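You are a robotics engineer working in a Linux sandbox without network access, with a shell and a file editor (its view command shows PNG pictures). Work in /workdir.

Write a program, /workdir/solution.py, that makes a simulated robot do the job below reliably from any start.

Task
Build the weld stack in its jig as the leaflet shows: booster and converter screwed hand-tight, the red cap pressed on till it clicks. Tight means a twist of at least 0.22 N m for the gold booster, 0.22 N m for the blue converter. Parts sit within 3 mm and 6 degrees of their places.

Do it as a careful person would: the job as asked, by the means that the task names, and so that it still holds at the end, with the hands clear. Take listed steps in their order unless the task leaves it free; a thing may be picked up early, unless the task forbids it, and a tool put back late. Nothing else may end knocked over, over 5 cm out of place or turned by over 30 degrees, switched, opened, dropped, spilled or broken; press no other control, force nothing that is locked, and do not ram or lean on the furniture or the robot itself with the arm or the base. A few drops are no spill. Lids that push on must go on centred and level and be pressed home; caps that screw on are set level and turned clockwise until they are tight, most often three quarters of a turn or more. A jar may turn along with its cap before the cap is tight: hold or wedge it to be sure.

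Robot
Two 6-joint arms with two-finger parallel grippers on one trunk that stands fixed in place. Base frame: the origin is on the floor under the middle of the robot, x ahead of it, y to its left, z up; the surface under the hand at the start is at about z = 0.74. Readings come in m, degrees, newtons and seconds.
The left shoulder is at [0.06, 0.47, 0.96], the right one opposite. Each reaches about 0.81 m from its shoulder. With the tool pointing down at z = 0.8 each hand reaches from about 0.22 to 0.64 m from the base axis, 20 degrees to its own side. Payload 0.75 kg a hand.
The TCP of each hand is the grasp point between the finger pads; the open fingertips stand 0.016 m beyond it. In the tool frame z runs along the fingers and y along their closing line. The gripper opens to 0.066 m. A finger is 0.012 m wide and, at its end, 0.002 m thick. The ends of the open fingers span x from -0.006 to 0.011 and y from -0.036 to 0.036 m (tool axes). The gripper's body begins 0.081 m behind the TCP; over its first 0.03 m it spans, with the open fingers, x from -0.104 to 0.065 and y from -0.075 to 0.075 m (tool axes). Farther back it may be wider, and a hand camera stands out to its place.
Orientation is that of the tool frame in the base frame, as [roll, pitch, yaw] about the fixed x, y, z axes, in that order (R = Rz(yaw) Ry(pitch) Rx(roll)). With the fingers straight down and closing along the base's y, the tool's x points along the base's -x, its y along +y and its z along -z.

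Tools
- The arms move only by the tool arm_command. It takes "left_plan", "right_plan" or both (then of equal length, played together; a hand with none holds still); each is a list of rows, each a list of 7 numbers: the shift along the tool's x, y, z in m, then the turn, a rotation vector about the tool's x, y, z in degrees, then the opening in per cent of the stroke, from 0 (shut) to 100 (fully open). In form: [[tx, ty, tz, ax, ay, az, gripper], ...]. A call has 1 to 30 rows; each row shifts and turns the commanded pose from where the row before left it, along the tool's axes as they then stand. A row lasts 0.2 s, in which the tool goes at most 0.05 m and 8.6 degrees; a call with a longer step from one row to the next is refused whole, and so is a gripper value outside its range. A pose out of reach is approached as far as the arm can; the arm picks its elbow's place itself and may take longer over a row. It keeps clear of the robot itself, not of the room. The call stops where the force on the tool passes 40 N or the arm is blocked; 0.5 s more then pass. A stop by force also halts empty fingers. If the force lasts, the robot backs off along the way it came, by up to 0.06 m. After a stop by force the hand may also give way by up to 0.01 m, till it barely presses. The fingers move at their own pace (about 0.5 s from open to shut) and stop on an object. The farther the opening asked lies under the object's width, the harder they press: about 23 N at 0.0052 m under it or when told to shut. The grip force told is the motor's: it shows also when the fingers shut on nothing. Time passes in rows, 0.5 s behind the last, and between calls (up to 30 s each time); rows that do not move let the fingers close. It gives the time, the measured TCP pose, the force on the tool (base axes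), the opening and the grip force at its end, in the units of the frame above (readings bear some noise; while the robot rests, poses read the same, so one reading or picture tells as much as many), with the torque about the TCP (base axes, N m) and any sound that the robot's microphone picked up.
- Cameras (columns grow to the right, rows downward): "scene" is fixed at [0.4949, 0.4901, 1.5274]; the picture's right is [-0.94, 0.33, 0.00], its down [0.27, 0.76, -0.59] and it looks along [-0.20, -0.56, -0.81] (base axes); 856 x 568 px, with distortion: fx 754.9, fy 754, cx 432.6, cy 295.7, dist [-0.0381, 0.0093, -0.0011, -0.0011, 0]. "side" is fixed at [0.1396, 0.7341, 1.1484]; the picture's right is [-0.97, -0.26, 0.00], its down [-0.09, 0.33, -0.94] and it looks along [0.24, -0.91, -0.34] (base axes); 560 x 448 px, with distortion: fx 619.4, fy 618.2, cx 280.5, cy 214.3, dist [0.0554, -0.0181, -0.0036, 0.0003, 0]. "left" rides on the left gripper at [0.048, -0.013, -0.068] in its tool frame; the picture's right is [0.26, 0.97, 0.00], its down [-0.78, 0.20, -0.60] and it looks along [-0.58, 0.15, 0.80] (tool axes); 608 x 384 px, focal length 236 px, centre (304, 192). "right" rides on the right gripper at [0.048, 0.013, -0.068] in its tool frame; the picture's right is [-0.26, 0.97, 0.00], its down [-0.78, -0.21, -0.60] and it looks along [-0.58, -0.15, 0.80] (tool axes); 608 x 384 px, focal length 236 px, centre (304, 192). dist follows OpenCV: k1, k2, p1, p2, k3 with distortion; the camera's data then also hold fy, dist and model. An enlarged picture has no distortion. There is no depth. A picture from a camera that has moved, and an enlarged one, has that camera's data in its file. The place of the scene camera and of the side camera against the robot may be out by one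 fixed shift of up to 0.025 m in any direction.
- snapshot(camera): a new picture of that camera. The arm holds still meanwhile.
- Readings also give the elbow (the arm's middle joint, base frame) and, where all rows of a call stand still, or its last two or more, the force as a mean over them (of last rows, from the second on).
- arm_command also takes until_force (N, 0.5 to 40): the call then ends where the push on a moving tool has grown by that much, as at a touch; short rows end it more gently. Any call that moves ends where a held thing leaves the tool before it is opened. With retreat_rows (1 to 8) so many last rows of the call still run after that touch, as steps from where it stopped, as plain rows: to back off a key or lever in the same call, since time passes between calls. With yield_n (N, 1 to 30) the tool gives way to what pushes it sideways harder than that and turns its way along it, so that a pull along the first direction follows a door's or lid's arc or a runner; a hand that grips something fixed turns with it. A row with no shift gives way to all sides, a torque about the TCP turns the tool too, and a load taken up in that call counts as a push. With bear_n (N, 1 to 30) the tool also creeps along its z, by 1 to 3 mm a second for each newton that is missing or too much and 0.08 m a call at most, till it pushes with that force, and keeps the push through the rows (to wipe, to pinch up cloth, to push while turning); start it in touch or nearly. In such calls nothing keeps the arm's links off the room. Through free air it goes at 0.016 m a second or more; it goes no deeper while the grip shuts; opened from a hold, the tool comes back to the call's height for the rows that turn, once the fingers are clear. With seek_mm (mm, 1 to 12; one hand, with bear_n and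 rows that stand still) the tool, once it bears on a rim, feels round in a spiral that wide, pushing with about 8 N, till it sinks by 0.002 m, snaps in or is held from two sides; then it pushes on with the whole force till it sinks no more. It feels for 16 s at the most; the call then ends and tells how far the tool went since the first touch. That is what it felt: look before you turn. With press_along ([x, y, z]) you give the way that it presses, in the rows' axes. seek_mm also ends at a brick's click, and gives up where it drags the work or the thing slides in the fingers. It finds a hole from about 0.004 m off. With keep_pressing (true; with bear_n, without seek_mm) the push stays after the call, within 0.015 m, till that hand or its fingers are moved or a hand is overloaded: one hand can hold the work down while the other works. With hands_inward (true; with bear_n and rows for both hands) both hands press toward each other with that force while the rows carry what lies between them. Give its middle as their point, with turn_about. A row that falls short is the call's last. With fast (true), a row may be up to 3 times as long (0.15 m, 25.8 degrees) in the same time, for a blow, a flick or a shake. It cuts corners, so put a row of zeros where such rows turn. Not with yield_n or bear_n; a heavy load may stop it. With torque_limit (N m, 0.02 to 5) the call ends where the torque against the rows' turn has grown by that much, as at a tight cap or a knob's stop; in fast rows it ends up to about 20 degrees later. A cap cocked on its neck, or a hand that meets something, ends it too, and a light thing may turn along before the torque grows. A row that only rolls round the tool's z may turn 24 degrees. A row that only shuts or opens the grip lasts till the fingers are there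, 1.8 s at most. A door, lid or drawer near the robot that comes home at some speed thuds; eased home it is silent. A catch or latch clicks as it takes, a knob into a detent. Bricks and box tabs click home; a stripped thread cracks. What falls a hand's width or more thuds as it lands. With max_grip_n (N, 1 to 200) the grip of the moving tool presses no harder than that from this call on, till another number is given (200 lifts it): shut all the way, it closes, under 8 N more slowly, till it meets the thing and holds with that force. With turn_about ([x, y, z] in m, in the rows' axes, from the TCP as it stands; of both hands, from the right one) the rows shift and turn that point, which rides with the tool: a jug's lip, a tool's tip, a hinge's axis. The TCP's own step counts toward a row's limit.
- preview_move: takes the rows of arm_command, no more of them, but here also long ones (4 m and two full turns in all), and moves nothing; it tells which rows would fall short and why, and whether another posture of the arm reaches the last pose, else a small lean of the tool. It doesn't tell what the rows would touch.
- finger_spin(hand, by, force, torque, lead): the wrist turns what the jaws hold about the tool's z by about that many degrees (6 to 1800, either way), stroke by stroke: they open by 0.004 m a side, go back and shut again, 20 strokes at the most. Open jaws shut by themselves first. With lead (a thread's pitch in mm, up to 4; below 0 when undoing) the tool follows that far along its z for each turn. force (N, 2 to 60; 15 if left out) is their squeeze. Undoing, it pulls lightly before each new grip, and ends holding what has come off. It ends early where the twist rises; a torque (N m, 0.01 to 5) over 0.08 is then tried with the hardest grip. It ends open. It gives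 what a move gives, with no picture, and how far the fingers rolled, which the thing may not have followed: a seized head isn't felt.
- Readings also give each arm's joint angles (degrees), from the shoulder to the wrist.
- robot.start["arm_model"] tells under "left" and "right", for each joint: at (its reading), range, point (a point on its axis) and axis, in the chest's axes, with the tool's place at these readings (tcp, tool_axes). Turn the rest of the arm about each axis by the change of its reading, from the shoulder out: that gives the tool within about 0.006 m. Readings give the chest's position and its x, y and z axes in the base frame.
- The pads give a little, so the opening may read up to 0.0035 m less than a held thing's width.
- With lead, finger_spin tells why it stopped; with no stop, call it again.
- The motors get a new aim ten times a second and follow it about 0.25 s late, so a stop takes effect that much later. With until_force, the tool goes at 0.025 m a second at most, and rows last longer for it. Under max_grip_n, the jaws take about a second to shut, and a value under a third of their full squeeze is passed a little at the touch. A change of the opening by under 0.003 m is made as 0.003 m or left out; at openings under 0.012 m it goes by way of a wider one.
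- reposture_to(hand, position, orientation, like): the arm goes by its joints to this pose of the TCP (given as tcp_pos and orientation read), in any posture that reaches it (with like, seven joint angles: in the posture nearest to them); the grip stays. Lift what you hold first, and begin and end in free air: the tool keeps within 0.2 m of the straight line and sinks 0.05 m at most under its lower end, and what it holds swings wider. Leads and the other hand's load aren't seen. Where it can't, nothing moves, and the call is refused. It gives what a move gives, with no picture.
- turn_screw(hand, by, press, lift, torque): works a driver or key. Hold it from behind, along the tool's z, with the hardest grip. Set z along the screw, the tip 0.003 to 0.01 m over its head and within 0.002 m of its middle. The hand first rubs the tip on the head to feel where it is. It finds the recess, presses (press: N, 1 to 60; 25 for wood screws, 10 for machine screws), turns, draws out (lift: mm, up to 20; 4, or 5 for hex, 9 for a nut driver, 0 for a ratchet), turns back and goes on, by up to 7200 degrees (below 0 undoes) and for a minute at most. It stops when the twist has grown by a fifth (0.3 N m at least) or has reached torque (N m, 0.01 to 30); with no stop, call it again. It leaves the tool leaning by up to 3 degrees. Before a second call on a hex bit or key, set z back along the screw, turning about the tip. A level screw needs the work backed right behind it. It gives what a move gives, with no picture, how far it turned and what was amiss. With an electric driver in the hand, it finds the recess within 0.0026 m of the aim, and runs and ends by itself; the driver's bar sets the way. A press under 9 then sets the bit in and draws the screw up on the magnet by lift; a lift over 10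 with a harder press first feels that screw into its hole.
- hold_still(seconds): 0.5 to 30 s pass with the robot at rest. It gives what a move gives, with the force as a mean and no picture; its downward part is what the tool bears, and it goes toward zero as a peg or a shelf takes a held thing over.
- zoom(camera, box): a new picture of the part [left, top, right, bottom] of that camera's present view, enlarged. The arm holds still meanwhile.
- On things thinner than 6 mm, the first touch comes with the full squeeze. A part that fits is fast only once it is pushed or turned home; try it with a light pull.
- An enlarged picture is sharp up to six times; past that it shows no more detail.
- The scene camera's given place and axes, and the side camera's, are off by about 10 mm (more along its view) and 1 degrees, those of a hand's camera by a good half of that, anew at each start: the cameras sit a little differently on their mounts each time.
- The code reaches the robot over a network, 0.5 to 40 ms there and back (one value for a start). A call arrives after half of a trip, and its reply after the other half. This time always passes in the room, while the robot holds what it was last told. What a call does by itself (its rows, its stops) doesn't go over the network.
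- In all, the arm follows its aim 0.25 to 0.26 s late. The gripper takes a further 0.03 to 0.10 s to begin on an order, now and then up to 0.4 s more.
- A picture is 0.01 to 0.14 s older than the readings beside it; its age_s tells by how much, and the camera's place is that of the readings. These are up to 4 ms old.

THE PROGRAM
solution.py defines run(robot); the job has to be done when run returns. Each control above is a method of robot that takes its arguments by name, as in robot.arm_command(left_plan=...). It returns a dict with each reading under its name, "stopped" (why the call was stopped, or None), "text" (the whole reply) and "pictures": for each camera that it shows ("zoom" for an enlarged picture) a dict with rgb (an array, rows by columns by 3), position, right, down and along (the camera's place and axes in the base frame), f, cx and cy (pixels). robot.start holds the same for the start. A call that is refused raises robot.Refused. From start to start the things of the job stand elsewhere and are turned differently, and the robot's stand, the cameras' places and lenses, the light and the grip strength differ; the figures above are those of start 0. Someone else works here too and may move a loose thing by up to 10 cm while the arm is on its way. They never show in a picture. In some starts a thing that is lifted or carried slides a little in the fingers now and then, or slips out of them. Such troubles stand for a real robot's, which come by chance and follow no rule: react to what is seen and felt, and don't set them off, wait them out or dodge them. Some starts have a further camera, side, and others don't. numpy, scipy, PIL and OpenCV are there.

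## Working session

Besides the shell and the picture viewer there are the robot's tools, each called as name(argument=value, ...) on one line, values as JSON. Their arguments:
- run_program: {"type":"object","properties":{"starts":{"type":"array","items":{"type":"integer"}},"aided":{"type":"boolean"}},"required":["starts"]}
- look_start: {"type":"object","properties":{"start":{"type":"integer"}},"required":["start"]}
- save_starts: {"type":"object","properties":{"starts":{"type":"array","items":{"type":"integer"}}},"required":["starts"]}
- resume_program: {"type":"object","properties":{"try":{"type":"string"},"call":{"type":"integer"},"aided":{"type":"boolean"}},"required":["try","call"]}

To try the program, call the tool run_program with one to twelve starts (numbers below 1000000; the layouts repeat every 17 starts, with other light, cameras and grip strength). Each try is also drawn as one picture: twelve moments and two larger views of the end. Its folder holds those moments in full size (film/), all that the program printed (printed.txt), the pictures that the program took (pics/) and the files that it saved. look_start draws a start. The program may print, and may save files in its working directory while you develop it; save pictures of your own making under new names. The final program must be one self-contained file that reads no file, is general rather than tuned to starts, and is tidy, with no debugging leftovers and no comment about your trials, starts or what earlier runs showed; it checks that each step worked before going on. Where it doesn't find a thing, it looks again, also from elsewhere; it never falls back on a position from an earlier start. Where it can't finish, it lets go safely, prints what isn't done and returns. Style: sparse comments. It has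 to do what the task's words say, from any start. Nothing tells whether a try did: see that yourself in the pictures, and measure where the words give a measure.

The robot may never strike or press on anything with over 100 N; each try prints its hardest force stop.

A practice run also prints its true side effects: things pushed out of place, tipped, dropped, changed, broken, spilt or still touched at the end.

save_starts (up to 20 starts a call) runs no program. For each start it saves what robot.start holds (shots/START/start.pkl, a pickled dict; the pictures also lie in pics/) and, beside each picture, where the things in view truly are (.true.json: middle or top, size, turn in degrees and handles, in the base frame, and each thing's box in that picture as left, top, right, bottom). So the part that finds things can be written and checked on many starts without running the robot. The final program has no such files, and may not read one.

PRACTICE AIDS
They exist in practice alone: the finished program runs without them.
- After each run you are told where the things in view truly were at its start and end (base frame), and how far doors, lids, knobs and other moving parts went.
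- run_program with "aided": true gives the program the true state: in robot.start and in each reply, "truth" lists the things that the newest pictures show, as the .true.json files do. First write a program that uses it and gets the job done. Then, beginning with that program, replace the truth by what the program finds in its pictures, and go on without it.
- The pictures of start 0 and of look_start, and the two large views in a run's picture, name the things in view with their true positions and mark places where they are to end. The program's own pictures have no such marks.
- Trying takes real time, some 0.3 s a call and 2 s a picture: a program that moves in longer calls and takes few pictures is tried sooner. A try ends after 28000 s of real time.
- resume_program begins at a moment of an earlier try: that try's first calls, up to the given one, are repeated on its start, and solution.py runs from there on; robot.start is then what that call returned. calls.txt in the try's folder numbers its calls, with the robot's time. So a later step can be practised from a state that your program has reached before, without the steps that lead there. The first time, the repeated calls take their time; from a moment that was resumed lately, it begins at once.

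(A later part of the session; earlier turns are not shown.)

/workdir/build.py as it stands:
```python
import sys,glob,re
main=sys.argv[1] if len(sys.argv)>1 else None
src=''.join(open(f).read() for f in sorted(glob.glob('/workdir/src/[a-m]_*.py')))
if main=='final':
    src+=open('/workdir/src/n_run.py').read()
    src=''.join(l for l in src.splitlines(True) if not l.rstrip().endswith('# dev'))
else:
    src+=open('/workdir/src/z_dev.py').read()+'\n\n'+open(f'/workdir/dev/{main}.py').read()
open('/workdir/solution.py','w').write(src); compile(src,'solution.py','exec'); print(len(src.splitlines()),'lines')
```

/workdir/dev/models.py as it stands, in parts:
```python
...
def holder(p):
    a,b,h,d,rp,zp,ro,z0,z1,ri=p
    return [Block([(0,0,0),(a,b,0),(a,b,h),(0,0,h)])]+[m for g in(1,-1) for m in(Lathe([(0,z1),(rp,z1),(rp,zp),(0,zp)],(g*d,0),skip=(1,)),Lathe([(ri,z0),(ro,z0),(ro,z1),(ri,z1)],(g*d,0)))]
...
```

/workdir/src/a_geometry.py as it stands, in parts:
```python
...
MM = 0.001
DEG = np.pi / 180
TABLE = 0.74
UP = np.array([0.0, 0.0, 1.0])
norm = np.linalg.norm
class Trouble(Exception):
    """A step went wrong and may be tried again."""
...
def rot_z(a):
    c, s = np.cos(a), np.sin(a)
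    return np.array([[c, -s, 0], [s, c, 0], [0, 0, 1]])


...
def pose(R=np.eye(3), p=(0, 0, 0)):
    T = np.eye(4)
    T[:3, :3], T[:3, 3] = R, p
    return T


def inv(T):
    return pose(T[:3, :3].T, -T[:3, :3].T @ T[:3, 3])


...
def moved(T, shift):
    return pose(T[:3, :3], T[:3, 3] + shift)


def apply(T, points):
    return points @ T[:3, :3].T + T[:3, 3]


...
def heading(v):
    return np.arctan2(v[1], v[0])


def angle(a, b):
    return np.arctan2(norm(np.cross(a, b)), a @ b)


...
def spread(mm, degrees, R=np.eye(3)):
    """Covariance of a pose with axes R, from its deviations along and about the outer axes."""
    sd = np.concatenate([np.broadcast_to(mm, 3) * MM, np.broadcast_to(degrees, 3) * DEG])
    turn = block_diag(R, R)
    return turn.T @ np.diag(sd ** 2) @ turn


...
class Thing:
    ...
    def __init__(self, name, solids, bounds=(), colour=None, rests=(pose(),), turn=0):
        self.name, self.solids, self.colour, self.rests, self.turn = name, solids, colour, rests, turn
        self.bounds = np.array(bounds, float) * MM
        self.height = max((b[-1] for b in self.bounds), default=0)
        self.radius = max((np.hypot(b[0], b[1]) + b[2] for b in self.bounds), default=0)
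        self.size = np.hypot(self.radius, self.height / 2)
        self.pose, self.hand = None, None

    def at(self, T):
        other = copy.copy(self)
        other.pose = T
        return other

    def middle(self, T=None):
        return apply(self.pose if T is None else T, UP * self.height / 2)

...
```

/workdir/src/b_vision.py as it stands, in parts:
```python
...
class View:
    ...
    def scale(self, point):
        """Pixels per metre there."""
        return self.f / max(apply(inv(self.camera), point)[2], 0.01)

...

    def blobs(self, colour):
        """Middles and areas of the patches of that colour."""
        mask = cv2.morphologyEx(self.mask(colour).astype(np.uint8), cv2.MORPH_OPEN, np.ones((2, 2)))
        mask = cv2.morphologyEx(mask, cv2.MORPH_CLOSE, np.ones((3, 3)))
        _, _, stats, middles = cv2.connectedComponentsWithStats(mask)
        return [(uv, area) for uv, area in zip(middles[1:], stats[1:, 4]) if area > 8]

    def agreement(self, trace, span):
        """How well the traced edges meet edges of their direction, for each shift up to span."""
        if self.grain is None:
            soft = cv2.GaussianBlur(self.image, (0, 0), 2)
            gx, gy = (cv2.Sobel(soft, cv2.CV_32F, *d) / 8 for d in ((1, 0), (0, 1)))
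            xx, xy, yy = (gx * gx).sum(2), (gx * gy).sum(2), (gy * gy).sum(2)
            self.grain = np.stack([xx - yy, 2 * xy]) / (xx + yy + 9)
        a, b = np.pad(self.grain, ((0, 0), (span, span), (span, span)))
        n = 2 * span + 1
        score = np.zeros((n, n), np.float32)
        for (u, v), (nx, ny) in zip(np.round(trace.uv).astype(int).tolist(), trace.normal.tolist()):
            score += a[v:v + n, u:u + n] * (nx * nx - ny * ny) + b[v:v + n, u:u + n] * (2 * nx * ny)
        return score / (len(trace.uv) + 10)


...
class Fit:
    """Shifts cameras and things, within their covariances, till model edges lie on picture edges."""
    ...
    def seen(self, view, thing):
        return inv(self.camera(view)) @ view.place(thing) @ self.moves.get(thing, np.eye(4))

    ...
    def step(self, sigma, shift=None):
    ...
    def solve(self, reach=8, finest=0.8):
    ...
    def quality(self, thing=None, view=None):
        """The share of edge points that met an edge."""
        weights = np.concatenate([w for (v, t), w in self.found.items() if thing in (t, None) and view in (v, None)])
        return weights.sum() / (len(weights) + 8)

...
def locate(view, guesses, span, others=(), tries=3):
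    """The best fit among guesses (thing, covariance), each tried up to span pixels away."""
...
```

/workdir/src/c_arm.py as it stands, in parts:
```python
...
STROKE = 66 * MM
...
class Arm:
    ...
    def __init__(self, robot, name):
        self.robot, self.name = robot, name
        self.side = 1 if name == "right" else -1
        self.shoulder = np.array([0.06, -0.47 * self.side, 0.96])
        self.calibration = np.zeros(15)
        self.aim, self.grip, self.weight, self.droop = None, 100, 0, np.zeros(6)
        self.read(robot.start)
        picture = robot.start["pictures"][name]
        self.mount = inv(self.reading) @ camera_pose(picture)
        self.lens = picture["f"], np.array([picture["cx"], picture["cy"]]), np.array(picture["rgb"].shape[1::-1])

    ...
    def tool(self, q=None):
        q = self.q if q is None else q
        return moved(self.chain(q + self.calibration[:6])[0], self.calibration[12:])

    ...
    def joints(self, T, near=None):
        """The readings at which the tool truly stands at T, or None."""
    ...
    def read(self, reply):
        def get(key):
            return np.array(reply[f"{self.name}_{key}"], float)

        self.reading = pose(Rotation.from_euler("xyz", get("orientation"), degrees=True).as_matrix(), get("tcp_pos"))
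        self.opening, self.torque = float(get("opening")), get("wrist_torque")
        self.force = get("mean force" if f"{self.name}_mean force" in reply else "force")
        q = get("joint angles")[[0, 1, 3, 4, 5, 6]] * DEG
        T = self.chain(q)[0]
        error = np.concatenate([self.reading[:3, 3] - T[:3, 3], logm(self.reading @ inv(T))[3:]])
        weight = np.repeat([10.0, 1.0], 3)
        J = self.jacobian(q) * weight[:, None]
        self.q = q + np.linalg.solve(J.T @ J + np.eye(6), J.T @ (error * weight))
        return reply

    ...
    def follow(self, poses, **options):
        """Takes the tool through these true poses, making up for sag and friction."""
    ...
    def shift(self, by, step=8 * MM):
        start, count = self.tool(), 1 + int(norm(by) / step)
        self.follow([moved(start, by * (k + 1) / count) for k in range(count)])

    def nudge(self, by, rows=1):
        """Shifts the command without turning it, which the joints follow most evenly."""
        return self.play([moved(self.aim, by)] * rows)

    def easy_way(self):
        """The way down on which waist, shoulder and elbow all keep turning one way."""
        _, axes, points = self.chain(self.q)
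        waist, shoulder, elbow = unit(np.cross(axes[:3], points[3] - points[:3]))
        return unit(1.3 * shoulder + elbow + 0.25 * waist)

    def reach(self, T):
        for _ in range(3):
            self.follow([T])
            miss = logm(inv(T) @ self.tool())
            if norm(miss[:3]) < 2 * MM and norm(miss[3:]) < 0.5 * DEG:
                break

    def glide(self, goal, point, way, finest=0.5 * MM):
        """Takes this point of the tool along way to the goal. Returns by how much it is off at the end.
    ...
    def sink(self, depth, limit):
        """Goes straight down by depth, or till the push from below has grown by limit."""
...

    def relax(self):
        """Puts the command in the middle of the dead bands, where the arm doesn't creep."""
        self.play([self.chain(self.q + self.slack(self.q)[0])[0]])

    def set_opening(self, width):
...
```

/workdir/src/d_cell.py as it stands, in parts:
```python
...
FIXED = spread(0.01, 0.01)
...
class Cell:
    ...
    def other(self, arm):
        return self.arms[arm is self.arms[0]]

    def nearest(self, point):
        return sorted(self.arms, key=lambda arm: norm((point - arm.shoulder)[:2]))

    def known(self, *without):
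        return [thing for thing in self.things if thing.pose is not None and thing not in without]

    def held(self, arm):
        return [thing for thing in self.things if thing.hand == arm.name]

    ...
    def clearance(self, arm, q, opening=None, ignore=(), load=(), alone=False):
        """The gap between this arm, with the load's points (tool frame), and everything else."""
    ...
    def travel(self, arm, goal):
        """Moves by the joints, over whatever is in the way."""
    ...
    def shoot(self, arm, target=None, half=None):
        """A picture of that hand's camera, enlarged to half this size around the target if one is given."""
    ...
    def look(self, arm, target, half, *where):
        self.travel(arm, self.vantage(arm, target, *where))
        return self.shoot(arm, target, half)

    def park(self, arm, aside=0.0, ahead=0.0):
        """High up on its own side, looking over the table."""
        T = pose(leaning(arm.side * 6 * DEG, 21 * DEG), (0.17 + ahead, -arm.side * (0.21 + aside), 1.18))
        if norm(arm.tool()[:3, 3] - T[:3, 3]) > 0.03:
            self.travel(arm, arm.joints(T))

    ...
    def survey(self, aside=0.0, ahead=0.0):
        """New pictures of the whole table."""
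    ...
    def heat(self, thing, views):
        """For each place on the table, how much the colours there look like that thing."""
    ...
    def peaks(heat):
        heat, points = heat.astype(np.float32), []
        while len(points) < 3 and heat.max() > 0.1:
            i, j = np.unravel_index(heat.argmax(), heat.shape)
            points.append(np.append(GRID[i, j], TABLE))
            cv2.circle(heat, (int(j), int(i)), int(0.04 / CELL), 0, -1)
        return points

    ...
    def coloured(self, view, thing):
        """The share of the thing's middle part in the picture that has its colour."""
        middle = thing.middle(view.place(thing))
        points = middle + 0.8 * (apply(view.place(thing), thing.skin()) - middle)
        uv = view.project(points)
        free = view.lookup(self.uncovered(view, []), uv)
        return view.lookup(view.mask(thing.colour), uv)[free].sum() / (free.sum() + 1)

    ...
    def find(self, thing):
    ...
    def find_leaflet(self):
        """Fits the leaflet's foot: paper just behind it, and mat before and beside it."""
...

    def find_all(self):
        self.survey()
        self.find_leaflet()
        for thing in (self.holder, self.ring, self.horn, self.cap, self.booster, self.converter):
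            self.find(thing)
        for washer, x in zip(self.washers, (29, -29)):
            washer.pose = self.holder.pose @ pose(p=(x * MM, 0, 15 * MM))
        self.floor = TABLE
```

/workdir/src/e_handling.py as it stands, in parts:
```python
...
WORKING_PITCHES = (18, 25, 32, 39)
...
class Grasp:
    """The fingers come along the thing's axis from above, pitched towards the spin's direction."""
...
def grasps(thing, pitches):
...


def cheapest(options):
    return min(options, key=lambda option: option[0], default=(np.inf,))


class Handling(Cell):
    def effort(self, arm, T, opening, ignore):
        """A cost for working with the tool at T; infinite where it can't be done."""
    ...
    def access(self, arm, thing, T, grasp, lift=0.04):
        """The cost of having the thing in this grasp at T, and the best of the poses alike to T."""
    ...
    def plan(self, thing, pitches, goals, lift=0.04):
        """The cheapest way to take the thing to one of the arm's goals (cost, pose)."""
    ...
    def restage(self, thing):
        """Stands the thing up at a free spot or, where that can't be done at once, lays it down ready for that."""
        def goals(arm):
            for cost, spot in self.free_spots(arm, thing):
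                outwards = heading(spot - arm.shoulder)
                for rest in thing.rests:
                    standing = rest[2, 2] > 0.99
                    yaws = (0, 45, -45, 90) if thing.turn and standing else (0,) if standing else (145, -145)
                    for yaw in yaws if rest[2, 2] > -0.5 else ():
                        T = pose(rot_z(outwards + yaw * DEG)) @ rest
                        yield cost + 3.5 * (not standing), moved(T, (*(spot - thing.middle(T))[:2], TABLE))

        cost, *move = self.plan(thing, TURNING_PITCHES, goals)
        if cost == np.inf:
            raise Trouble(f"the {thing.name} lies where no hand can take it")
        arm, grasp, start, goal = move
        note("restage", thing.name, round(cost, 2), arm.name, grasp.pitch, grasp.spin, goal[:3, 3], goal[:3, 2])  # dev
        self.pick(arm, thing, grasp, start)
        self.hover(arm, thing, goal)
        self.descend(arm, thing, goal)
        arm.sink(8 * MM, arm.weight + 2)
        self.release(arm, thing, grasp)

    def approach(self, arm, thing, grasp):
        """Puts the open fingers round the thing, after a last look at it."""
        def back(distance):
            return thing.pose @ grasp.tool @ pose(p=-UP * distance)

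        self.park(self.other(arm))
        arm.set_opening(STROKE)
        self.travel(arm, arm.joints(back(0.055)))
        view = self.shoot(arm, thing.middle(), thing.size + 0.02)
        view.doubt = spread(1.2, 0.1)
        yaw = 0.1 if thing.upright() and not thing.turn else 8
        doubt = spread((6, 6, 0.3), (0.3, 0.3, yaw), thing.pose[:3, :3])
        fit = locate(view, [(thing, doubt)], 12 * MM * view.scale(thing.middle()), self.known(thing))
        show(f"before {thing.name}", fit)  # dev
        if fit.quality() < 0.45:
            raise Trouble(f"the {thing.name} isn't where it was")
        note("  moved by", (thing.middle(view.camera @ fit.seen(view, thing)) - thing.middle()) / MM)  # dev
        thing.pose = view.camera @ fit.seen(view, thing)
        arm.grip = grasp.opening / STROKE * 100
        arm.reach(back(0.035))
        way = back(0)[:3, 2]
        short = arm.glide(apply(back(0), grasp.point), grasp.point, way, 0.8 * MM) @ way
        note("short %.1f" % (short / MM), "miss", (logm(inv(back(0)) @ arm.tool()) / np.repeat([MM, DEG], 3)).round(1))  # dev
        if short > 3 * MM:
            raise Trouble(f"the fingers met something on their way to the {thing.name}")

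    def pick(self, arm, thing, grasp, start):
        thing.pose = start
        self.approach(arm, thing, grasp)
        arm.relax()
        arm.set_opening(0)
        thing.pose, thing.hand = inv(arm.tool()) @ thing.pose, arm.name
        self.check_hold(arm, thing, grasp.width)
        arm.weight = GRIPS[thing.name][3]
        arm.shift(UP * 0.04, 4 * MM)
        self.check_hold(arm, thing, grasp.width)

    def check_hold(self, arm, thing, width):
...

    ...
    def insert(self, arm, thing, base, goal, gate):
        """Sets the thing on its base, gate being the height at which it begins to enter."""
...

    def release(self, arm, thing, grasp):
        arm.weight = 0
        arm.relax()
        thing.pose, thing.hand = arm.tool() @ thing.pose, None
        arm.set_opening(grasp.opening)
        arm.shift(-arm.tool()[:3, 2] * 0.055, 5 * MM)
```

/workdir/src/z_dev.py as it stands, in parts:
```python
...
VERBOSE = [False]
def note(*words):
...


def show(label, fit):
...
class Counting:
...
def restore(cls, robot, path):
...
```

```bash
cd /workdir && cat runs/037_start0/printed.txt | cut -c1-220 | head -150; ls runs/037_start0 runs/037_start0/film; cat runs/038_start0/printed.txt | cut -c1-400
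```

```text
[302 0s] restage booster 2.37 right 68 0 [ 0.5  -0.32  0.74] [0. 0. 1.]
[307 364s] before booster | booster 0.71
[326 389s] short 0.3 miss [ 0.9  1.2 -0.3 -0.6  0.  -0.1]
[341 405s] held booster | booster 0.73
[341 405s] in hand moved [-0.1  1.5 -0.4  0.1 -0.6 -0.3]
[362 434s] bring booster 0.41 right 25 0
[368 441s] before booster | booster 0.75
[385 463s] short 0.1 miss [ 0.3 -0.2 -0.   0.1  0.1  0.2]
[393 472s] held booster | jig 0.69 booster 0.72 horn 0.74
[393 472s] in hand moved [-0.2  0.1  0.5 -0.1 -0.1  0. ]
[404 487s] at [-0.7 -1.2 11.6] [-0.6  -0.85 -0.63]
[411 493s] held booster | jig 0.57 booster 0.72 horn 0.73
[411 493s] in hand moved [-0.1 -0.1 -0.  -0.   0.1  0. ]
[424 511s] at [-0.9 -0.7 11.5] [-0.65 -0.55 -0.53]
[431 516s] held booster | jig 0.70 booster 0.73 horn 0.70
[431 516s] in hand moved [ 0.  -0.2 -0.1  0.  -0.1 -0. ]
[445 534s] at [-0.7 -1.4 11.5] [-3.17 -4.35  0.45]
[452 539s] held booster | jig 0.74 booster 0.71 horn 0.73
[452 539s] in hand moved [ 0.2  0.   0.3  0.   0.1 -0. ]
[467 559s] at [-0.3 -0.3 11.8] [-1.5  -2.03 -0.97]
[467 559s] at [-0.3 -0.3 11.8] [-1.5  -2.03 -0.97]
[473 567s] at [ 0.7  1.1 11. ] [-0.34 -1.    3.88]
[474 585s] at [1.3 1.1 3.4] [-0.27 -1.93  7.61]
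[483 597s] gauge booster | jig 0.66 booster 0.66 horn 0.72
[483 597s] measured [-0.   -0.1   4.92] lean 0.4 [ 0.4676 -0.0089  0.8589]
[509 651s] gauge booster | jig 0.70 booster 0.68 horn 0.76
[509 651s] measured [-0.07 -0.27  3.93] lean 0.5 [ 0.4675 -0.0093  0.8579]
[539 706s] gauge booster | jig 0.70 booster 0.67 horn 0.76
[539 706s] measured [-0.07 -0.26  2.68] lean 0.5 [ 0.4675 -0.0091  0.8567]
[569 760s] gauge booster | jig 0.68 booster 0.67 horn 0.76
[569 760s] measured [-0.02 -0.44  1.42] lean 0.3 [ 0.4676 -0.0093  0.8554]
[590 809s] stopped stopped in row 13 (right hand): the torque grew by the amount asked; the commanded pose is now the measured one
[596 816s] gauge booster | jig 0.67 booster 0.67 horn 0.76
[596 816s] measured [-0.11 -0.3   0.42] lean 0.5 [ 0.4676 -0.0091  0.8544]
[637 848s] torques [0.07 0.18 0.21 0.45 0.47 0.4  0.47 0.41 0.41 0.39 0.39 0.34 0.36 0.28 0.35 0.24 0.26 0.3  0.3  0.36 0.41 0.43 0.49 0.51 0.52 0.47 0.55 0.55 0.48 0.46 0.42 0.43 0.37 0.38 0.38 0.36 0.38 0.31 0.33] free
[646 860s] gauge booster | jig 0.68 booster 0.74 horn 0.67 ; jig 0.56 booster 0.70 horn 0.72
[646 860s] measured [-0.21 -0.18  0.14] lean 0.1 [ 0.4671 -0.0086  0.8541]
[646 860s] CHECKPOINT booster 646
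[646 860s] bring ring 2.03 left 25 0
[651 866s] before ring | ring 0.71
[665 884s] short 0.3 miss [ 0.1  1.2 -0.4 -0.3 -0.2  0.1]
[674 894s] held ring | jig 0.00 ring 0.75 booster 0.76
[674 894s] in hand moved [-0.1  1.1 -0.2 -0.6  0.1  0.3]
[691 917s] at [ 0.3  0.3 31.8] [-0.42  0.2   0.57]
[691 917s] at [ 0.3  0.3 31.8] [-0.42  0.2   0.57]
[718 953s] at [ 1.2  0.5 -0. ] [-0.06 -0.13  7.52]
[718 953s] at [ 1.2  0.5 -0. ] [-0.06 -0.13  7.52]
[727 964s] gauge ring | jig 0.63 ring 0.71 booster 0.65 ; jig 0.60 ring 0.69 booster 0.66
[727 964s] measured [0.69 0.4  0.12] lean 0.8 [ 0.4679 -0.0081  0.8554]
[727 964s] CHECKPOINT ring 727
[727 964s] bring second washer 1.31 left 25 0
[731 968s] before second washer | second washer 0.67
[749 993s] short -0.8 miss [ 0.9 -0.3  0.8 -0.   0.   0.3]
[760 1004s] held second washer | jig 0.00 second washer 0.76 booster 0.68
[760 1004s] in hand moved [ 0.1  0.3  1.3 -0.1 -0.   0.1]
[774 1023s] at [-0.6 -0.7 13.4] [ 0.67 -0.6   1.18]
[779 1026s] held second washer | jig 0.00 second washer 0.76 booster 0.68
[779 1026s] in hand moved [ 0.3 -0.2  0.   0.1  0.2 -0. ]
[793 1045s] at [-0.2  0.5 12.7] [-2.78  3.3  -0.06]
[793 1045s] at [-0.2  0.5 12.7] [-2.78  3.3  -0.06]
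[797 1050s] at [ 0.   0.1 11.1] [-0.21  0.62  3.78]
[797 1050s] at [ 0.   0.1 11.1] [-0.21  0.62  3.78]
[802 1054s] held second washer | jig 0.00 second washer 0.76 booster 0.69
[802 1054s] in hand moved [ 0.   0.  -0.   0.1 -0.  -0. ]
[818 1075s] at [-1.1  0.4 12.9] [-1.51  2.6   0.26]
[823 1078s] held second washer | jig 0.00 second washer 0.77 booster 0.71
[823 1078s] in hand moved [ 0.   0.1 -0.1 -0.1 -0.1  0.1]
[838 1097s] at [-0.6  0.7 13.7] [-1.28  1.72  0.71]
[838 1097s] at [-0.6  0.7 13.7] [-1.28  1.72  0.71]
[850 1114s] at [ 0.8 -0.9  5.3] [-1.61  2.82  4.8 ]
[850 1114s] at [ 0.8 -0.9  5.3] [-1.61  2.82  4.8 ]
[859 1124s] gauge second washer | jig 0.00 second washer 0.66 booster 0.63 ; jig 0.00 second washer 0.70 booster 0.66
[859 1124s] measured [ 0.14 -0.55 -0.22] lean 1.9 [ 0.4665 -0.0085  0.8806]
[859 1124s] CHECKPOINT second washer 859
[859 1124s] restage converter 0.86 right 58 0 [ 0.44 -0.22  0.74] [0. 0. 1.]
[864 1132s] before converter | converter 0.67
[884 1157s] short 0.1 miss [ 0.5  0.7 -0.1 -0.6 -0.  -0.3]
[898 1172s] held converter | converter 0.76
[898 1172s] in hand moved [-0.1  0.4  0.1  0.  -0.  -0. ]
[922 1206s] bring converter 0.37 right 25 0
[928 1213s] before converter | converter 0.69
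[944 1234s] short 0.5 miss [-0.6  0.1 -0.5 -0.1  0.2 -0.1]
[954 1245s] held converter | jig 0.00 converter 0.73 booster 0.66
[954 1245s] in hand moved [-0.2  0.5  0.9 -0.2 -0.   0.1]
[966 1259s] at [-1.9 -1.9 10.5] [-2.59 -3.13 -2.93]
[973 1265s] held converter | jig 0.00 converter 0.73 booster 0.63
[973 1265s] in hand moved [ 0.1 -0.  -0.2  0.  -0.  -0. ]
[987 1282s] at [-0.6 -0.7 10.5] [-0.88 -0.99 -1.91]
[994 1288s] held converter | jig 0.00 converter 0.74 booster 0.68
[994 1288s] in hand moved [-0.2 -0.2 -0.   0.   0.   0. ]
[1011 1309s] at [-0.9 -0.9 10.6] [-2.6  -3.03 -2.07]
[1016 1313s] held converter | jig 0.09 converter 0.74 booster 0.68
[1016 1313s] in hand moved [ 0.2 -0.1  0.1 -0.   0.   0. ]
[1028 1329s] at [ 0.1 -0.2 12. ] [ 1.51  1.53 -1.65]
[1028 1329s] at [ 0.1 -0.2 12. ] [ 1.51  1.53 -1.65]
[1037 1341s] at [1.2 0.2 4. ] [0.81 0.4  2.6 ]
[1037 1341s] at [1.2 0.2 4. ] [0.81 0.4  2.6 ]
[1043 1351s] gauge converter | jig 0.00 converter 0.74 booster 0.68
[1043 1351s] measured [0.05 0.6  4.07] lean 0.4 [ 0.4669 -0.0087  0.9228]
[1069 1407s] gauge converter | jig 0.00 converter 0.75 booster 0.70
[1069 1407s] measured [0.08 0.84 2.39] lean 0.4 [ 0.467  -0.0085  0.9211]
[1098 1464s] gauge converter | jig 0.00 converter 0.75 booster 0.71
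[1098 1464s] measured [0.03 0.69 1.43] lean 0.4 [ 0.467  -0.0088  0.9202]
[1124 1518s] gauge converter | jig 0.00 converter 0.73 booster 0.70
[1124 1518s] measured [ 0.02  0.66 -0.21] lean 0.2 [ 0.4671 -0.0087  0.9186]
[1145 1566s] stopped stopped in row 18 (right hand): the torque grew by the amount asked; the commanded pose is now the measured one
[1153 1575s] gauge converter | jig 0.00 converter 0.75 booster 0.71
[1153 1575s] measured [-0.01  0.45 -1.17] lean 0.2 [ 0.4672 -0.0088  0.9176]
[1194 1607s] torques [0.08 0.2  0.4  0.45 0.41 0.47 0.33 0.33 0.35 0.31 0.4  0.41 0.47 0.5  0.61 0.56 0.65 0.63 0.57 0.66 0.68 0.7  0.6  0.58 0.61 0.53 0.57 0.56 0.5  0.52 0.51 0.48 0.44 0.42 0.48 0.39 0.43 0.37 0.29] fr
[1203 1618s] gauge converter | jig 0.00 converter 0.73 booster 0.63 ; jig 0.00 converter 0.73 booster 0.70
[1203 1618s] measured [ 0.    0.23 -0.67] lean 0.1 [ 0.467  -0.0089  0.9181]
[1203 1618s] CHECKPOINT converter 1203
[1203 1618s] bring cap 1.45 right 25 0
[1208 1624s] before cap | cap 0.77
[1229 1651s] short 0.3 miss [-0.2  1.3 -0.4 -0.6 -0.4  0.2]
[1239 1662s] held cap | jig 0.00 cap 0.75 converter 0.69
[1239 1662s] in hand moved [ 1.1  2.4  0.4  0.1  0.2 -0.1]
[1250 1676s] at [-1.  -0.9 10.9] [-4.67 -5.31  0.24]
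[1257 1681s] held cap | jig 0.00 cap 0.77 converter 0.68
[1257 1681s] in hand moved [ 0.1  0.1 -0.1 -0.  -0.1  0. ]
[1268 1696s] at [-0.7 -0.6 10.3] [-3.98 -4.8  -1.43]
[1274 1700s] held cap | jig 0.00 cap 0.77 converter 0.67
[1274 1700s] in hand moved [-0.2  0.2 -0.1 -0.1 -0.1  0. ]
[1287 1716s] at [0.3 0.3 8.5] [-4.15 -4.68 -1.18]
[1287 1716s] at [0.3 0.3 8.5] [-4.15 -4.68 -1.18]
[1295 1727s] at [0.8 0.4 3.9] [1.24 1.   1.98]
[1295 1727s] at [0.8 0.4 3.9] [1.24 1.   1.98]
[1295 1727s] CHECKPOINT cap on 1295
runs/037_start0:
calls.txt
ck_1203.pkl
ck_1295.pkl
ck_646.pkl
ck_727.pkl
ck_859.pkl
dbg
detail.txt
film
film.png
pics
printed.txt
solution.py

runs/037_start0/film:
00_119s.png
01_149s.png
02_207s.png
03_257s.png
04_317s.png
05_437s.png
06_539s.png
07_766s.png
08_947s.png
09_1166s.png
10_1591s.png
11_1727s.png
[1296 1730s] [1.1 0.7 2.4] [1.42 0.77 4.47] 0.0172 []
time: 1729.6
left_tcp_pos: [0.1715, 0.2088, 1.1869]
left_orientation: [178.5, 24.7, 168.6]
left_force: [0.2, 0.1, -1.4]
left_mean force: [0.05, 0.11, 0.23]
left_wrist_torque: [-0.01, 0.01, 0.0]
left_opening: 0.0484
left_grasp_force: 0.1
left_joint angles: [83.5, -16.8, 0.0, 86.6, -24.6, 102.6, 65.3]
left_elbow: [0.0571, 0.4998, 1.2639]
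right_tcp_pos: [0.466, -0.0176, 0.9684]
right_orientation: [179.2, 22.5, -135.3]
right_force: [1.6, 0.4, 5.8]
right_mean force: [1.42, 0.77, 4.47]
right_wrist_torque: [-0.11, 0.12, 0.0]
right_opening: 0.0172
right_grasp_force: 23.3
right_joint angles: [48.3, 38.0, 0.0, 53.4, -0.6, 66.2, 3.5]
right_elbow: [0.2141, -0.2969, 1.1599]
right joints allow a turn about the tool's z of: [170.0, -170.0]
chest position: [-0.0002, 0.0001, 0.96]
chest axes: [[1.0, 0.0, 0.0001], [0.0, 1.0, 0.0], [-0.0001, 0.0, 1.0]]
[1297 1731s] [2.3 1.1 2.2] [2.22 2.1  9.28] 0.0172 []
[1298 1732s] [2.7 1.1 2.3] [ 2.47  1.9  10.02] 0.0172 []
[1299 1734s] [2.6 0.9 2.3] [1.91 0.74 9.71] 0.0172 []
[1300 1735s] [3.3 1.6 2.2] [ 2.11  1.35 11.49] 0.0172 []
[1301 1736s] [3.2 1.3 2.2] [ 2.43  1.62 11.86] 0.0172 []
[1302 1738s] [3.9 2.1 2.4] [ 1.83  0.91 12.54] 0.0172 []
[1303 1739s] [4.  1.8 2.3] [ 2.59  1.28 13.49] 0.0172 []
[1304 1740s] [4.1 1.9 2.3] [ 2.2   0.99 14.35] 0.0172 []
[1305 1742s] [4.3 2.1 2.4] [ 1.82  0.7  14.27] 0.0172 []
[1306 1743s] [4.5 2.3 2.4] [ 1.81  0.87 14.9 ] 0.0172 []
[1307 1744s] [4.7 2.4 2.4] [ 1.9   0.57 15.71] 0.0172 []
[1308 1746s] [5.  2.5 2.3] [ 2.21  0.86 16.67] 0.0172 []
[1309 1747s] [5.4 2.3 1.4] [ 1.19  0.6  17.17] 0.0172 [('heard', 'snap')]
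[1310 1748s] [5.5 2.3 1.4] [ 0.55 -0.82 16.89] 0.0172 []
[1311 1750s] [6.1 2.7 1.2] [ 1.44  0.09 18.37] 0.0172 []
[1312 1751s] [6.2 2.5 1.1] [ 1.79  0.12 19.42] 0.0172 []
[1313 1752s] [6.3 2.4 1. ] [ 1.02 -0.68 19.34] 0.0172 []
[1314 1754s] [6.9 2.9 0.2] [ 0.87 -0.68 20.29] 0.0172 []
[1315 1755s] [ 6.8  2.6 -2.4] [ 1.89  0.11 19.91] 0.0172 []
[1316 1756s] [ 7.   2.5 -3.2] [ 2.59 -0.22 21.36] 0.0172 []
[1317 1758s] [ 7.1  2.5 -3.3] [ 0.06 -2.35 20.26] 0.0172 []
[1326 1769s] gauge cap | jig 0.00 cap 0.76 converter 0.74 ; jig 0.00 cap 0.77 converter 0.77
[1326 1769s] measured [-0.   -0.02  0.65] lean 0.1 [ 0.4668 -0.0088  0.9538]
```

View /workdir/start0/pics/000_scene.png

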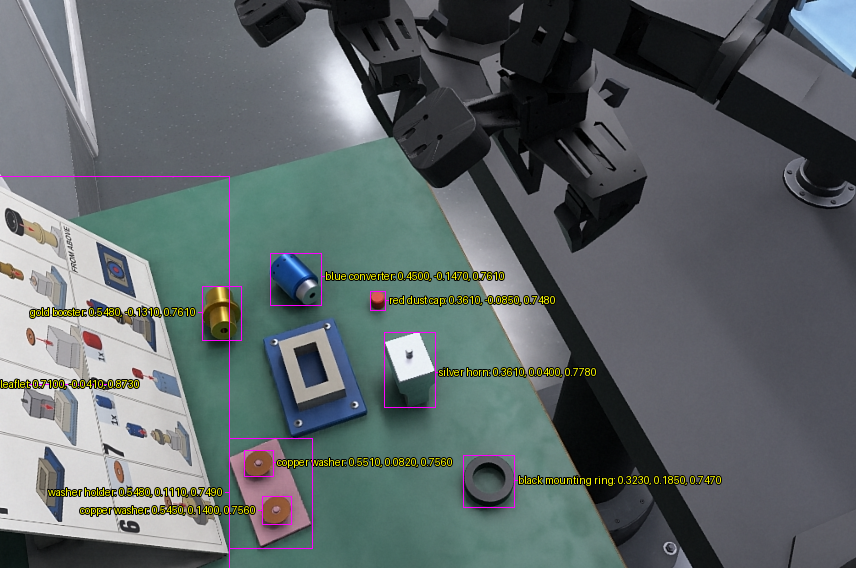

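```bash
cd /workdir && cp -r src src_bak_038 && python3 - <<'EOF'
import re
def sub(path, old, new, count=1):
    s=open(path).read()
    assert old in s, (path, old)
    open(path,'w').write(s.replace(old,new,count))

# ---- arm
sub('src/c_arm.py', "self.aim, self.grip, self.weight, self.droop = None, 100, 0, np.zeros(6)",
    "self.aim, self.grip, self.weight, self.droop, self.heard = None, 100, 0, np.zeros(6), \"\"")
sub('src/c_arm.py', """        self.force = get("mean force" """, """        self.heard += str(reply.get("heard", ""))
        self.force = get("mean force" """)
sub('src/c_arm.py', '''    def relax(self):''', '''    def bear_down(self, limit):
        """Presses ever harder, keeping the tool over its place, till a snap is heard or the limit is reached."""
        start, self.heard = self.tool(), ""
        for _ in range(45):
            snapped = "snap" in self.heard or "click" in self.heard
            drift = (self.tool() - start)[:3, 3] * (1, 1, 0)
            note("  bear", ((self.tool() - start)[:3, 3] / MM).round(1), self.force, self.heard)  # dev
            if self.force[2] > limit or norm(drift) > 6 * MM or self.nudge(-UP * 2.5 * MM - drift, 4)["stopped"] or snapped:
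                break
        self.relax()
        return snapped

    def relax(self):''')

# ---- vision: drop the unused blobs
s=open('src/b_vision.py').read()
a=s.index('    def blobs(self'); b=s.index('    def agreement(self')
open('src/b_vision.py','w').write(s[:a]+s[b:])
EOF
cat > src/f_stack.py <<'EOF'


# ---------------------------------------------------------------- the stack

THREAD_PITCH = 1.25 * MM
TIGHT = 0.22
TIP = np.array([8.7, 0, 16]) * MM


class Step:
    """A thing, what it goes on, and heights in mm: of its seat, and over that, where it enters and comes to rest."""

    def __init__(self, thing, base, height, gate, loose=0):
        self.thing, self.base = thing, base
        self.height, self.gate, self.loose = height * MM, gate * MM, loose * MM
        self.tried = False

    def seat(self):
        return pose(self.base.pose[:3, :3] if self.thing.turn else np.eye(3), apply(self.base.pose, UP * self.height))

    def rise(self):
        return (self.thing.pose - self.seat())[2, 3]

    def sits(self, highest):
        aside = norm((self.thing.pose - self.seat())[:2, 3])
        return self.rise() < highest and aside < 2.5 * MM and angle(UP, self.thing.pose[:3, 2]) < 5 * DEG


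class Stack(Handling):

    def steps(self):
        return [Step(self.horn, self.jig, 9.7, 20), Step(self.washers[0], self.horn, 64, 12.8),
                Step(self.booster, self.horn, 65.9, 10.9, 5.5), Step(self.ring, self.booster, 32.7, 31.2),
                Step(self.washers[1], self.booster, 63.9, 12.9), Step(self.converter, self.booster, 65.2, 11.6, 5.5),
                Step(self.cap, self.converter, 64.6, 9.6, 2)]

    def gauge(self, step, views):
        """Fits the thing and its base in these pictures."""
        thing, base = step.thing, step.base
        doubts = {self.jig: FIXED, thing: spread((1, 1, 3), (1.5, 1.5, 1.5 if thing.turn else 0.1))}
        doubts.setdefault(base, spread((0.4, 0.4, 0.2), (0.2, 0.2, 0.7 if base.turn else 0.1)))
        fit = Fit(views, doubts, self.known(*doubts)).solve(14)
        show(f"gauge {thing.name}", fit)  # dev
        thing.pose, base.pose = fit.pose(thing), fit.pose(base)
        note("measured", ((thing.pose - step.seat())[:3, 3] / MM).round(2), "lean %.1f" % (angle(UP, thing.pose[:3, 2]) / DEG), thing.middle())  # dev
        return fit.quality(thing) > 0.45 and self.coloured(views[0], thing) > 0.25

    def measure(self, step):
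        """Looks from two sides whether the thing is on its base, and notes its pose or that it is lost."""
        thing, seat = step.thing, step.seat()
        target = thing.middle(seat)
        arm = min(self.arms, key=lambda arm: norm(arm.tool()[:3, 3] - target) + 2 * norm(arm.shoulder - target))
        self.park(self.other(arm))
        views = [self.look(arm, target, thing.size + 0.03, 0.17, swing, 42) for swing in (-35, 35)]
        guesses = [(thing.at(moved(seat, UP * rise)), spread((1, 1, 2), 1.5)) for rise in np.arange(0, step.gate, 3 * MM)]
        fit = locate(views[0], guesses, 2 * MM * views[0].scale(target), self.known(thing), tries=4)
        thing.pose = fit.pose(fit.things[0])
        if not self.gauge(step, views):
            thing.pose = None
        return thing.pose is not None

    def place(self, step):
        """Takes the thing, standing it up first if need be, and sets it on its base."""
        thing = step.thing
        if step.tried and self.measure(step) and step.sits(step.loose + 1.5 * MM):
            return
        for _ in range(4):
            self.refresh()
            cost, *move = self.plan(thing, WORKING_PITCHES, lambda arm: [(0, step.seat())], step.gate + 0.041)
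            if cost < np.inf:
                break
            self.restage(thing)
        else:
            raise Trouble(f"the {thing.name} can't be got into a grasp that reaches the stack")
        arm, grasp, start, goal = move
        note("bring", thing.name, round(cost, 2), arm.name, grasp.pitch, grasp.spin)  # dev
        self.pick(arm, thing, grasp, start)
        step.tried = True
        self.insert(arm, thing, step.base, goal, step.gate)
        self.release(arm, thing, grasp.opening)
        if not (self.measure(step) and step.sits(step.loose + 1.5 * MM)):
            raise Trouble(f"the {thing.name} doesn't sit on the {step.base.name}")

    def station(self, step):
        """The arm and grasp that work best on the thing in the stack, and the thing's pose for that grasp."""
        options = [(*self.access(arm, step.thing, step.seat(), grasp), arm, grasp)
                   for arm in self.arms for grasp in grasps(step.thing, WORKING_PITCHES)]
        cost, *choice = cheapest(options)
        if cost == np.inf:
            raise Trouble(f"no hand reaches the {step.thing.name} in the stack")
        self.park(self.other(choice[1]))
        return choice

    def sweep(self, arm, step, grasp):
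        """The bearings, clockwise, over which the hand can swing round the stack."""
        def fits(bearing):
            T = pose(rot_z(bearing), step.seat()[:3, 3]) @ grasp.tool
            return max(self.effort(arm, T @ pose(p=-UP * back), grasp.opening, self.built) for back in (0, 0.055)) < limit

        outwards = heading(step.seat()[:3, 3] - arm.shoulder)
        for limit in (1.5, 3, 6, np.inf):
            sides = [list(itertools.takewhile(fits, outwards + np.arange(0, 50, 5) * DEG * way)) for way in (1, -1)]
            if sum(map(len, sides)) > 11:
                return np.array(sides[0][::-1] + sides[1][1:])
        raise Trouble(f"there is no room to turn the {step.thing.name}")

    def twist(self, arm, step, start, angles, **options):
        """Swings the hand from start round the stack by these angles, clockwise, down the thread. Returns the torque."""
        axis = pose(p=step.seat()[:3, 3])
        arm.follow([axis @ pose(rot_z(-a), -UP * THREAD_PITCH * a / (2 * np.pi)) @ inv(axis) @ start for a in angles],
                   **options)
        return arm.torque[2] + np.cross(arm.tool()[:3, 3] - axis[:3, 3], arm.force)[2]

    def tighten(self, arm, step, idle):
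        """Turns on degree by degree, till the twist is well over tight or the fingers have slid round. Returns the twist."""
        start, twists = arm.tool(), []
        for degrees in range(1, 46):
            twists.append(self.twist(arm, step, start, [degrees * DEG]) - idle)
            if arm.aim is None or min(twists[-2:]) > 1.9 * TIGHT:
                break
        note("twists", np.round(twists, 2), "idle %.2f" % idle)  # dev
        return max(map(min, twists, twists[1:]), default=0)

    def screw(self, step):
        """Turns the thing down stroke by stroke till it is tight."""
        def around(bearing):
            return pose(rot_z(bearing), thing.pose[:3, 3]) @ grasp.tool

        thing = step.thing
        _, arm, grasp = self.station(step)
        bearings = self.sweep(arm, step, grasp)
        note("screw", arm.name, grasp.pitch, (bearings[[0, -1]] / DEG).round())  # dev
        thing.pose = pose(rot_z(bearings[0]), thing.pose[:3, 3])
        self.approach(arm, thing, grasp)
        idle, stopped = [], False
        for stroke in range(int(7 * 2 * np.pi / np.ptp(bearings))):
            arm.set_opening(0)
            self.check_hold(arm, thing, grasp.width)
            start = arm.tool()
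            if stopped and step.rise() < 1.2 * MM:
                stopped = self.tighten(arm, step, np.median(idle or [0.06])) > 1.35 * TIGHT
                if stopped:
                    self.release(arm, thing, grasp.opening)
                    break
            else:
                torque = self.twist(arm, step, start, bearings[0] - bearings[1:], torque_limit=0.2)
                stopped = arm.aim is None
                idle += [torque] * (not stopped)
            turned = angle(start[:2, 2] @ np.eye(2, 3), arm.tool()[:2, 2] @ np.eye(2, 3))
            thing.pose = moved(thing.pose, -UP * THREAD_PITCH * turned / (2 * np.pi))
            arm.relax()
            arm.set_opening(grasp.opening)
            arm.follow([around(b) for b in np.linspace(bearings[0] - turned, bearings[0], 2 + int(turned / (6 * DEG)))[1:]])
            arm.reach(around(bearings[0]))
            if (stroke % 4 == 3 or stopped) and not self.gauge(step, [self.shoot(arm, apply(step.seat(), UP * 0.02), 0.05)]):
                raise Trouble(f"the {thing.name} has left its place")
        else:
            raise Trouble(f"the {thing.name} doesn't get tight")
        if not (self.measure(step) and step.sits(1.2 * MM)):
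            raise Trouble(f"the {thing.name} isn't screwed home")

    def press(self, step):
        """Pushes the cap home with the tips of the shut fingers."""
        T, arm, grasp = self.station(step)
        top, R = apply(step.thing.pose, UP * step.thing.height), (T @ grasp.tool)[:3, :3]
        touch = pose(R, top - R @ TIP)
        self.travel(arm, arm.joints(moved(touch, UP * 0.04)))
        arm.set_opening(0)
        way = arm.easy_way()
        arm.reach(moved(touch, -way * 0.025))
        arm.glide(top + UP * 1.5 * MM, TIP, way, 0.8 * MM)
        arm.sink(5 * MM, 3)
        snapped = arm.bear_down(36)
        note("snapped", snapped, arm.heard)  # dev
        arm.shift(UP * 0.04)
        arm.set_opening(STROKE)
        if not (self.measure(step) and step.sits((1.3 if snapped else 0.6) * MM)):
            raise Trouble("the cap hasn't clicked home")

    def persist(self, action, *arguments):
        for tries_left in range(7, -1, -1):
            try:
                return action(*arguments)
            except (Trouble, self.robot.Refused) as trouble:
                print(f"Trouble: {trouble}")
                if not tries_left:
                    raise
                self.let_go()

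    def build(self, step):
        self.persist(self.place, step)
        self.built.append(step.thing)
        if step.loose:
            self.persist(self.press if step.thing is self.cap else self.screw, step)
EOF
python3 - <<'EOF'
def sub(path, old, new, count=1):
    s=open(path).read()
    assert old in s, (path, old)
    open(path,'w').write(s.replace(old,new,count))
p='/workdir/src/e_handling.py'
sub(p,"        self.release(arm, thing, grasp)\n","        self.release(arm, thing, grasp.opening)\n")
sub(p,'''        if fit.quality() < 0.45:
            raise Trouble(f"the {thing.name} isn't where it was")
        note("  moved by", (thing.middle(view.camera @ fit.seen(view, thing)) - thing.middle()) / MM)  # dev
        thing.pose = view.camera @ fit.seen(view, thing)
''','''        found = thing.at(view.camera @ fit.seen(view, thing))
        note("  moved by", (found.middle() - thing.middle()) / MM, "colour", self.coloured(view, found))  # dev
        if fit.quality() < 0.45 or self.coloured(view, found) < 0.25:
            self.lose(thing)
            raise Trouble(f"the {thing.name} isn't where it was")
        thing.pose = found.pose
''')
sub(p,'''        self.approach(arm, thing, grasp)
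        arm.relax()
        arm.set_opening(0)
        thing.pose, thing.hand = inv(arm.tool()) @ thing.pose, arm.name
        self.check_hold(arm, thing, grasp.width)
        arm.weight''','''        self.approach(arm, thing, grasp)
        arm.relax()
        arm.set_opening(0)
        self.check_hold(arm, thing, grasp.width)
        thing.pose, thing.hand, thing.taken_at = inv(arm.tool()) @ thing.pose, arm.name, arm.tool()
        arm.weight''')
sub(p,'''    def release(self, arm, thing, grasp):
        arm.weight = 0
        arm.relax()
        thing.pose, thing.hand = arm.tool() @ thing.pose, None
        arm.set_opening(grasp.opening)
        arm.shift(-arm.tool()[:3, 2] * 0.055, 5 * MM)
''','''    def release(self, arm, thing, opening):
        arm.weight = 0
        arm.relax()
        if thing and thing.hand:
            thing.pose, thing.hand = arm.tool() @ thing.pose, None
        arm.set_opening(opening)
        arm.shift(-arm.tool()[:3, 2] * 0.055, 5 * MM)

    def let_go(self):
        """Puts back what is still held, and takes both hands away, open."""
        for arm in self.arms:
            arm.read(self.robot.hold_still(seconds=2))
            for thing in self.held(arm):
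                if arm.opening > 4 * MM:
                    if norm((arm.tool() - thing.taken_at)[:2, 3]) > 5 * MM:
                        self.travel(arm, arm.joints(moved(thing.taken_at, UP * 0.04)))
                    arm.reach(moved(thing.taken_at, UP * 0.025))
                    arm.sink(0.03, arm.weight + 3)
                self.lose(thing)
            if self.clearance(arm, arm.q) < 20 * MM or arm.grip == 0:
                self.release(arm, None, min(arm.opening + 14 * MM * (arm.grip == 0), STROKE))
            arm.set_opening(STROKE)
''')
p='/workdir/src/d_cell.py'
sub(p,'''    def find_all(self):
        self.survey()
        self.find_leaflet()
        for thing in (self.holder, self.ring, self.horn, self.cap, self.booster, self.converter):
            self.find(thing)
        for washer, x in zip(self.washers, (29, -29)):
            washer.pose = self.holder.pose @ pose(p=(x * MM, 0, 15 * MM))
        self.floor = TABLE
''','''    def lose(self, thing):
        if thing not in self.built:
            thing.pose = thing.hand = None

    def find_washers(self):
        """Those not yet built in are looked for on the holder's pegs, then on the table."""
        self.find(self.holder)
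        pegs = [self.holder.pose @ pose(p=(x * MM, 0, 15 * MM)) for x in (29, -29)]
        view = self.look(self.nearest(self.holder.middle())[0], self.holder.middle(), 0.08, 0.24, 0, 22)
        pegs = [T for T in pegs if self.coloured(view, self.washers[0].at(T)) > 0.4]
        for washer in self.washers:
            if washer not in self.built:
                washer.pose = pegs.pop(0) if pegs else None
                if washer.pose is None:
                    self.find(washer)

    def refresh(self):
        """Looks over the table, and closely at each loose thing that doesn't show where it was."""
        def unmoved(thing):
            points = self.peaks(self.heat(thing, self.overview)) if thing.pose is not None else []
            note("  unmoved?", thing.name, [((point - thing.middle())[:2] / MM).round() for point in points])  # dev
            return any(norm((point - thing.middle())[:2]) < 12 * MM for point in points)

        self.survey()
        if self.leaflet.pose is None:
            self.find_leaflet()
        washers = [washer for washer in self.washers if washer not in self.built]
        if washers and (not unmoved(self.holder) or any(washer.pose is None for washer in washers)):
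            self.floor = TABLE + 0.09
            self.find_washers()
        for thing in (self.ring, self.horn, self.cap, self.booster, self.converter):
            if thing not in self.built and not unmoved(thing):
                self.floor = TABLE + 0.09
                self.find(thing)
        self.floor = TABLE
''')
sub('/workdir/src/a_geometry.py',"self.pose, self.hand = None, None","self.pose = self.hand = self.taken_at = None")
EOF
cat > dev/t3.py <<'EOF'
def run(robot):
    job=restore(Stack,Counting(robot),'/workdir/runs/037_start0/ck_1295.pkl')
    for a in job.arms: a.heard=''
    name,*g=job.grasp
    arm=job.arms[0]; thing=job.cap; grasp=Grasp(thing,*g); step=job.steps()[6]
    job.release(arm,thing,grasp.opening); note(job.measure(step), step.sits(3.5*MM))
    job.built.append(thing)
    VERBOSE[0]=True
    job.press(step)
EOF
python3 build.py t3
```

```text
1698 lines
```

resume_program(try="037_start0", call=1295)

```text
start 0: the program ran to its end; ended at 1785 s after 45 calls; force stops 0; side effects: none; picture: runs/039_start0/film.png
truly, at the start (base frame, m): silver horn middle [0.361, 0.04, 0.778], turned 89.0 degrees; copper washer middle [0.545, 0.14, 0.756], turned -84.0 degrees; black mounting ring middle [0.323, 0.185, 0.747], turned 24.0 degrees; copper washer middle [0.551, 0.082, 0.756], turned -84.0 degrees; gold booster middle [0.548, -0.131, 0.761], turned -93.0 degrees; blue converter middle [0.45, -0.147, 0.761], turned 111.0 degrees; red dust cap middle [0.361, -0.085, 0.748], turned 89.0 degrees; washer holder middle [0.548, 0.111, 0.749], turned -84.0 degrees; leaflet middle [0.71, -0.041, 0.873], turned -87.0 degrees
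truly, at the end (base frame, m): silver horn middle [0.465, -0.01, 0.788], turned 89.0 degrees; copper washer middle [0.464, -0.01, 0.815], turned -78.0 degrees; black mounting ring middle [0.465, -0.009, 0.856], turned -96.0 degrees; copper washer middle [0.465, -0.009, 0.88], turned -110.0 degrees; gold booster middle [0.465, -0.01, 0.854], turned -112.0 degrees; blue converter middle [0.465, -0.01, 0.918], turned -117.0 degrees; red dust cap middle [0.465, -0.01, 0.953], turned 134.0 degrees; leaflet middle [0.71, -0.041, 0.873], turned -87.0 degrees; washer holder middle [0.548, 0.111, 0.749], turned -84.0 degrees
[1304 1739s] gauge cap | jig 0.00 cap 0.76 converter 0.75 ; jig 0.00 cap 0.76 converter 0.77
[1304 1739s] measured [ 0.22 -0.23  1.24] lean 0.1 [ 0.467  -0.0092  0.955 ]
[1304 1739s] True True
[1308 1744s]   glide 15.1 [0.4 1.1 0.4] [-5.6 -5.8 -1.8]
[1309 1745s]   glide 12.9 [0.7 1.5 0.6] [-4.36 -4.28 -1.41]
[1310 1746s]   glide 10.8 [0.9 0.6 0.3] [-1.9  -2.75 -0.07]
[1311 1748s]   glide 9.5 [0.7 0.3 0.2] [-2.43 -3.2   0.08]
[1312 1749s]   glide 8.4 [0.6 0.3 0.2] [-2.18 -2.22 -0.06]
[1313 1750s]   glide 7.6 [-0.1 -0.3 -0.1] [-0.35 -0.08  0.89]
[1314 1751s]   glide 6.1 [0. 0. 0.] [-0.95 -1.02  0.56]
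[1315 1753s]   glide 5.4 [-0.4 -0.3 -0.1] [-0.44 -0.16  0.64]
[1316 1754s]   glide 3.7 [-0.8 -0.4 -0.2] [0.12 0.64 1.3 ]
[1317 1756s]   glide 3.1 [-0.8 -0.3 -0.2] [0.3  0.57 1.12]
[1318 1758s]   glide 1.2 [-0.3  0.4  0.1] [1.42 1.65 1.61]
[1319 1759s]   glide -1.7 [0.3 1.4 0.5] [1.53 1.64 1.75]
[1319 1759s]   sink 0.0 [467.9  -9.1 980.6] [1.53 1.64 1.75]
[1320 1760s]   sink 0.2 [467.9  -9.  980.4] [1.32 1.24 3.69]
[1321 1762s]   sink 0.2 [468.7  -8.5 980.4] [2.84 2.51 7.44]
[1321 1762s]   bear [0. 0. 0.] [2.84 2.51 7.44] 
[1322 1763s]   bear [ 0.4  0.2 -0.1] [3.03 1.91 9.98] 
[1323 1764s]   bear [ 0.4  0.3 -0. ] [ 2.8   1.84 10.87] 
[1324 1766s]   bear [ 0.1 -0.1 -0.1] [ 2.89  2.4  11.81] 
[1325 1767s]   bear [ 0.4 -0.1 -0.2] [ 2.7   1.41 12.38] 
[1326 1768s]   bear [ 0.5  0.3 -0.3] [ 2.27  1.41 13.29] 
[1327 1770s]   bear [ 0.2 -0.1 -0.3] [ 2.47  1.83 14.5 ] 
[1328 1771s]   bear [ 0.  -0.1 -0.4] [ 2.57  1.46 15.11] 
[1329 1772s]   bear [ 0.1  0.  -0.4] [ 2.01  0.64 16.13] 
[1330 1774s]   bear [ 0.2  0.2 -1.1] [ 1.06 -0.09 15.25] snap
[1332 1776s] snapped True snap
[1340 1785s] gauge cap | jig 0.00 cap 0.78 converter 0.75 ; jig 0.00 cap 0.78 converter 0.77
[1340 1785s] measured [ 0.01 -0.    0.05] lean 0.1 [ 0.4668 -0.0089  0.9539]
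```

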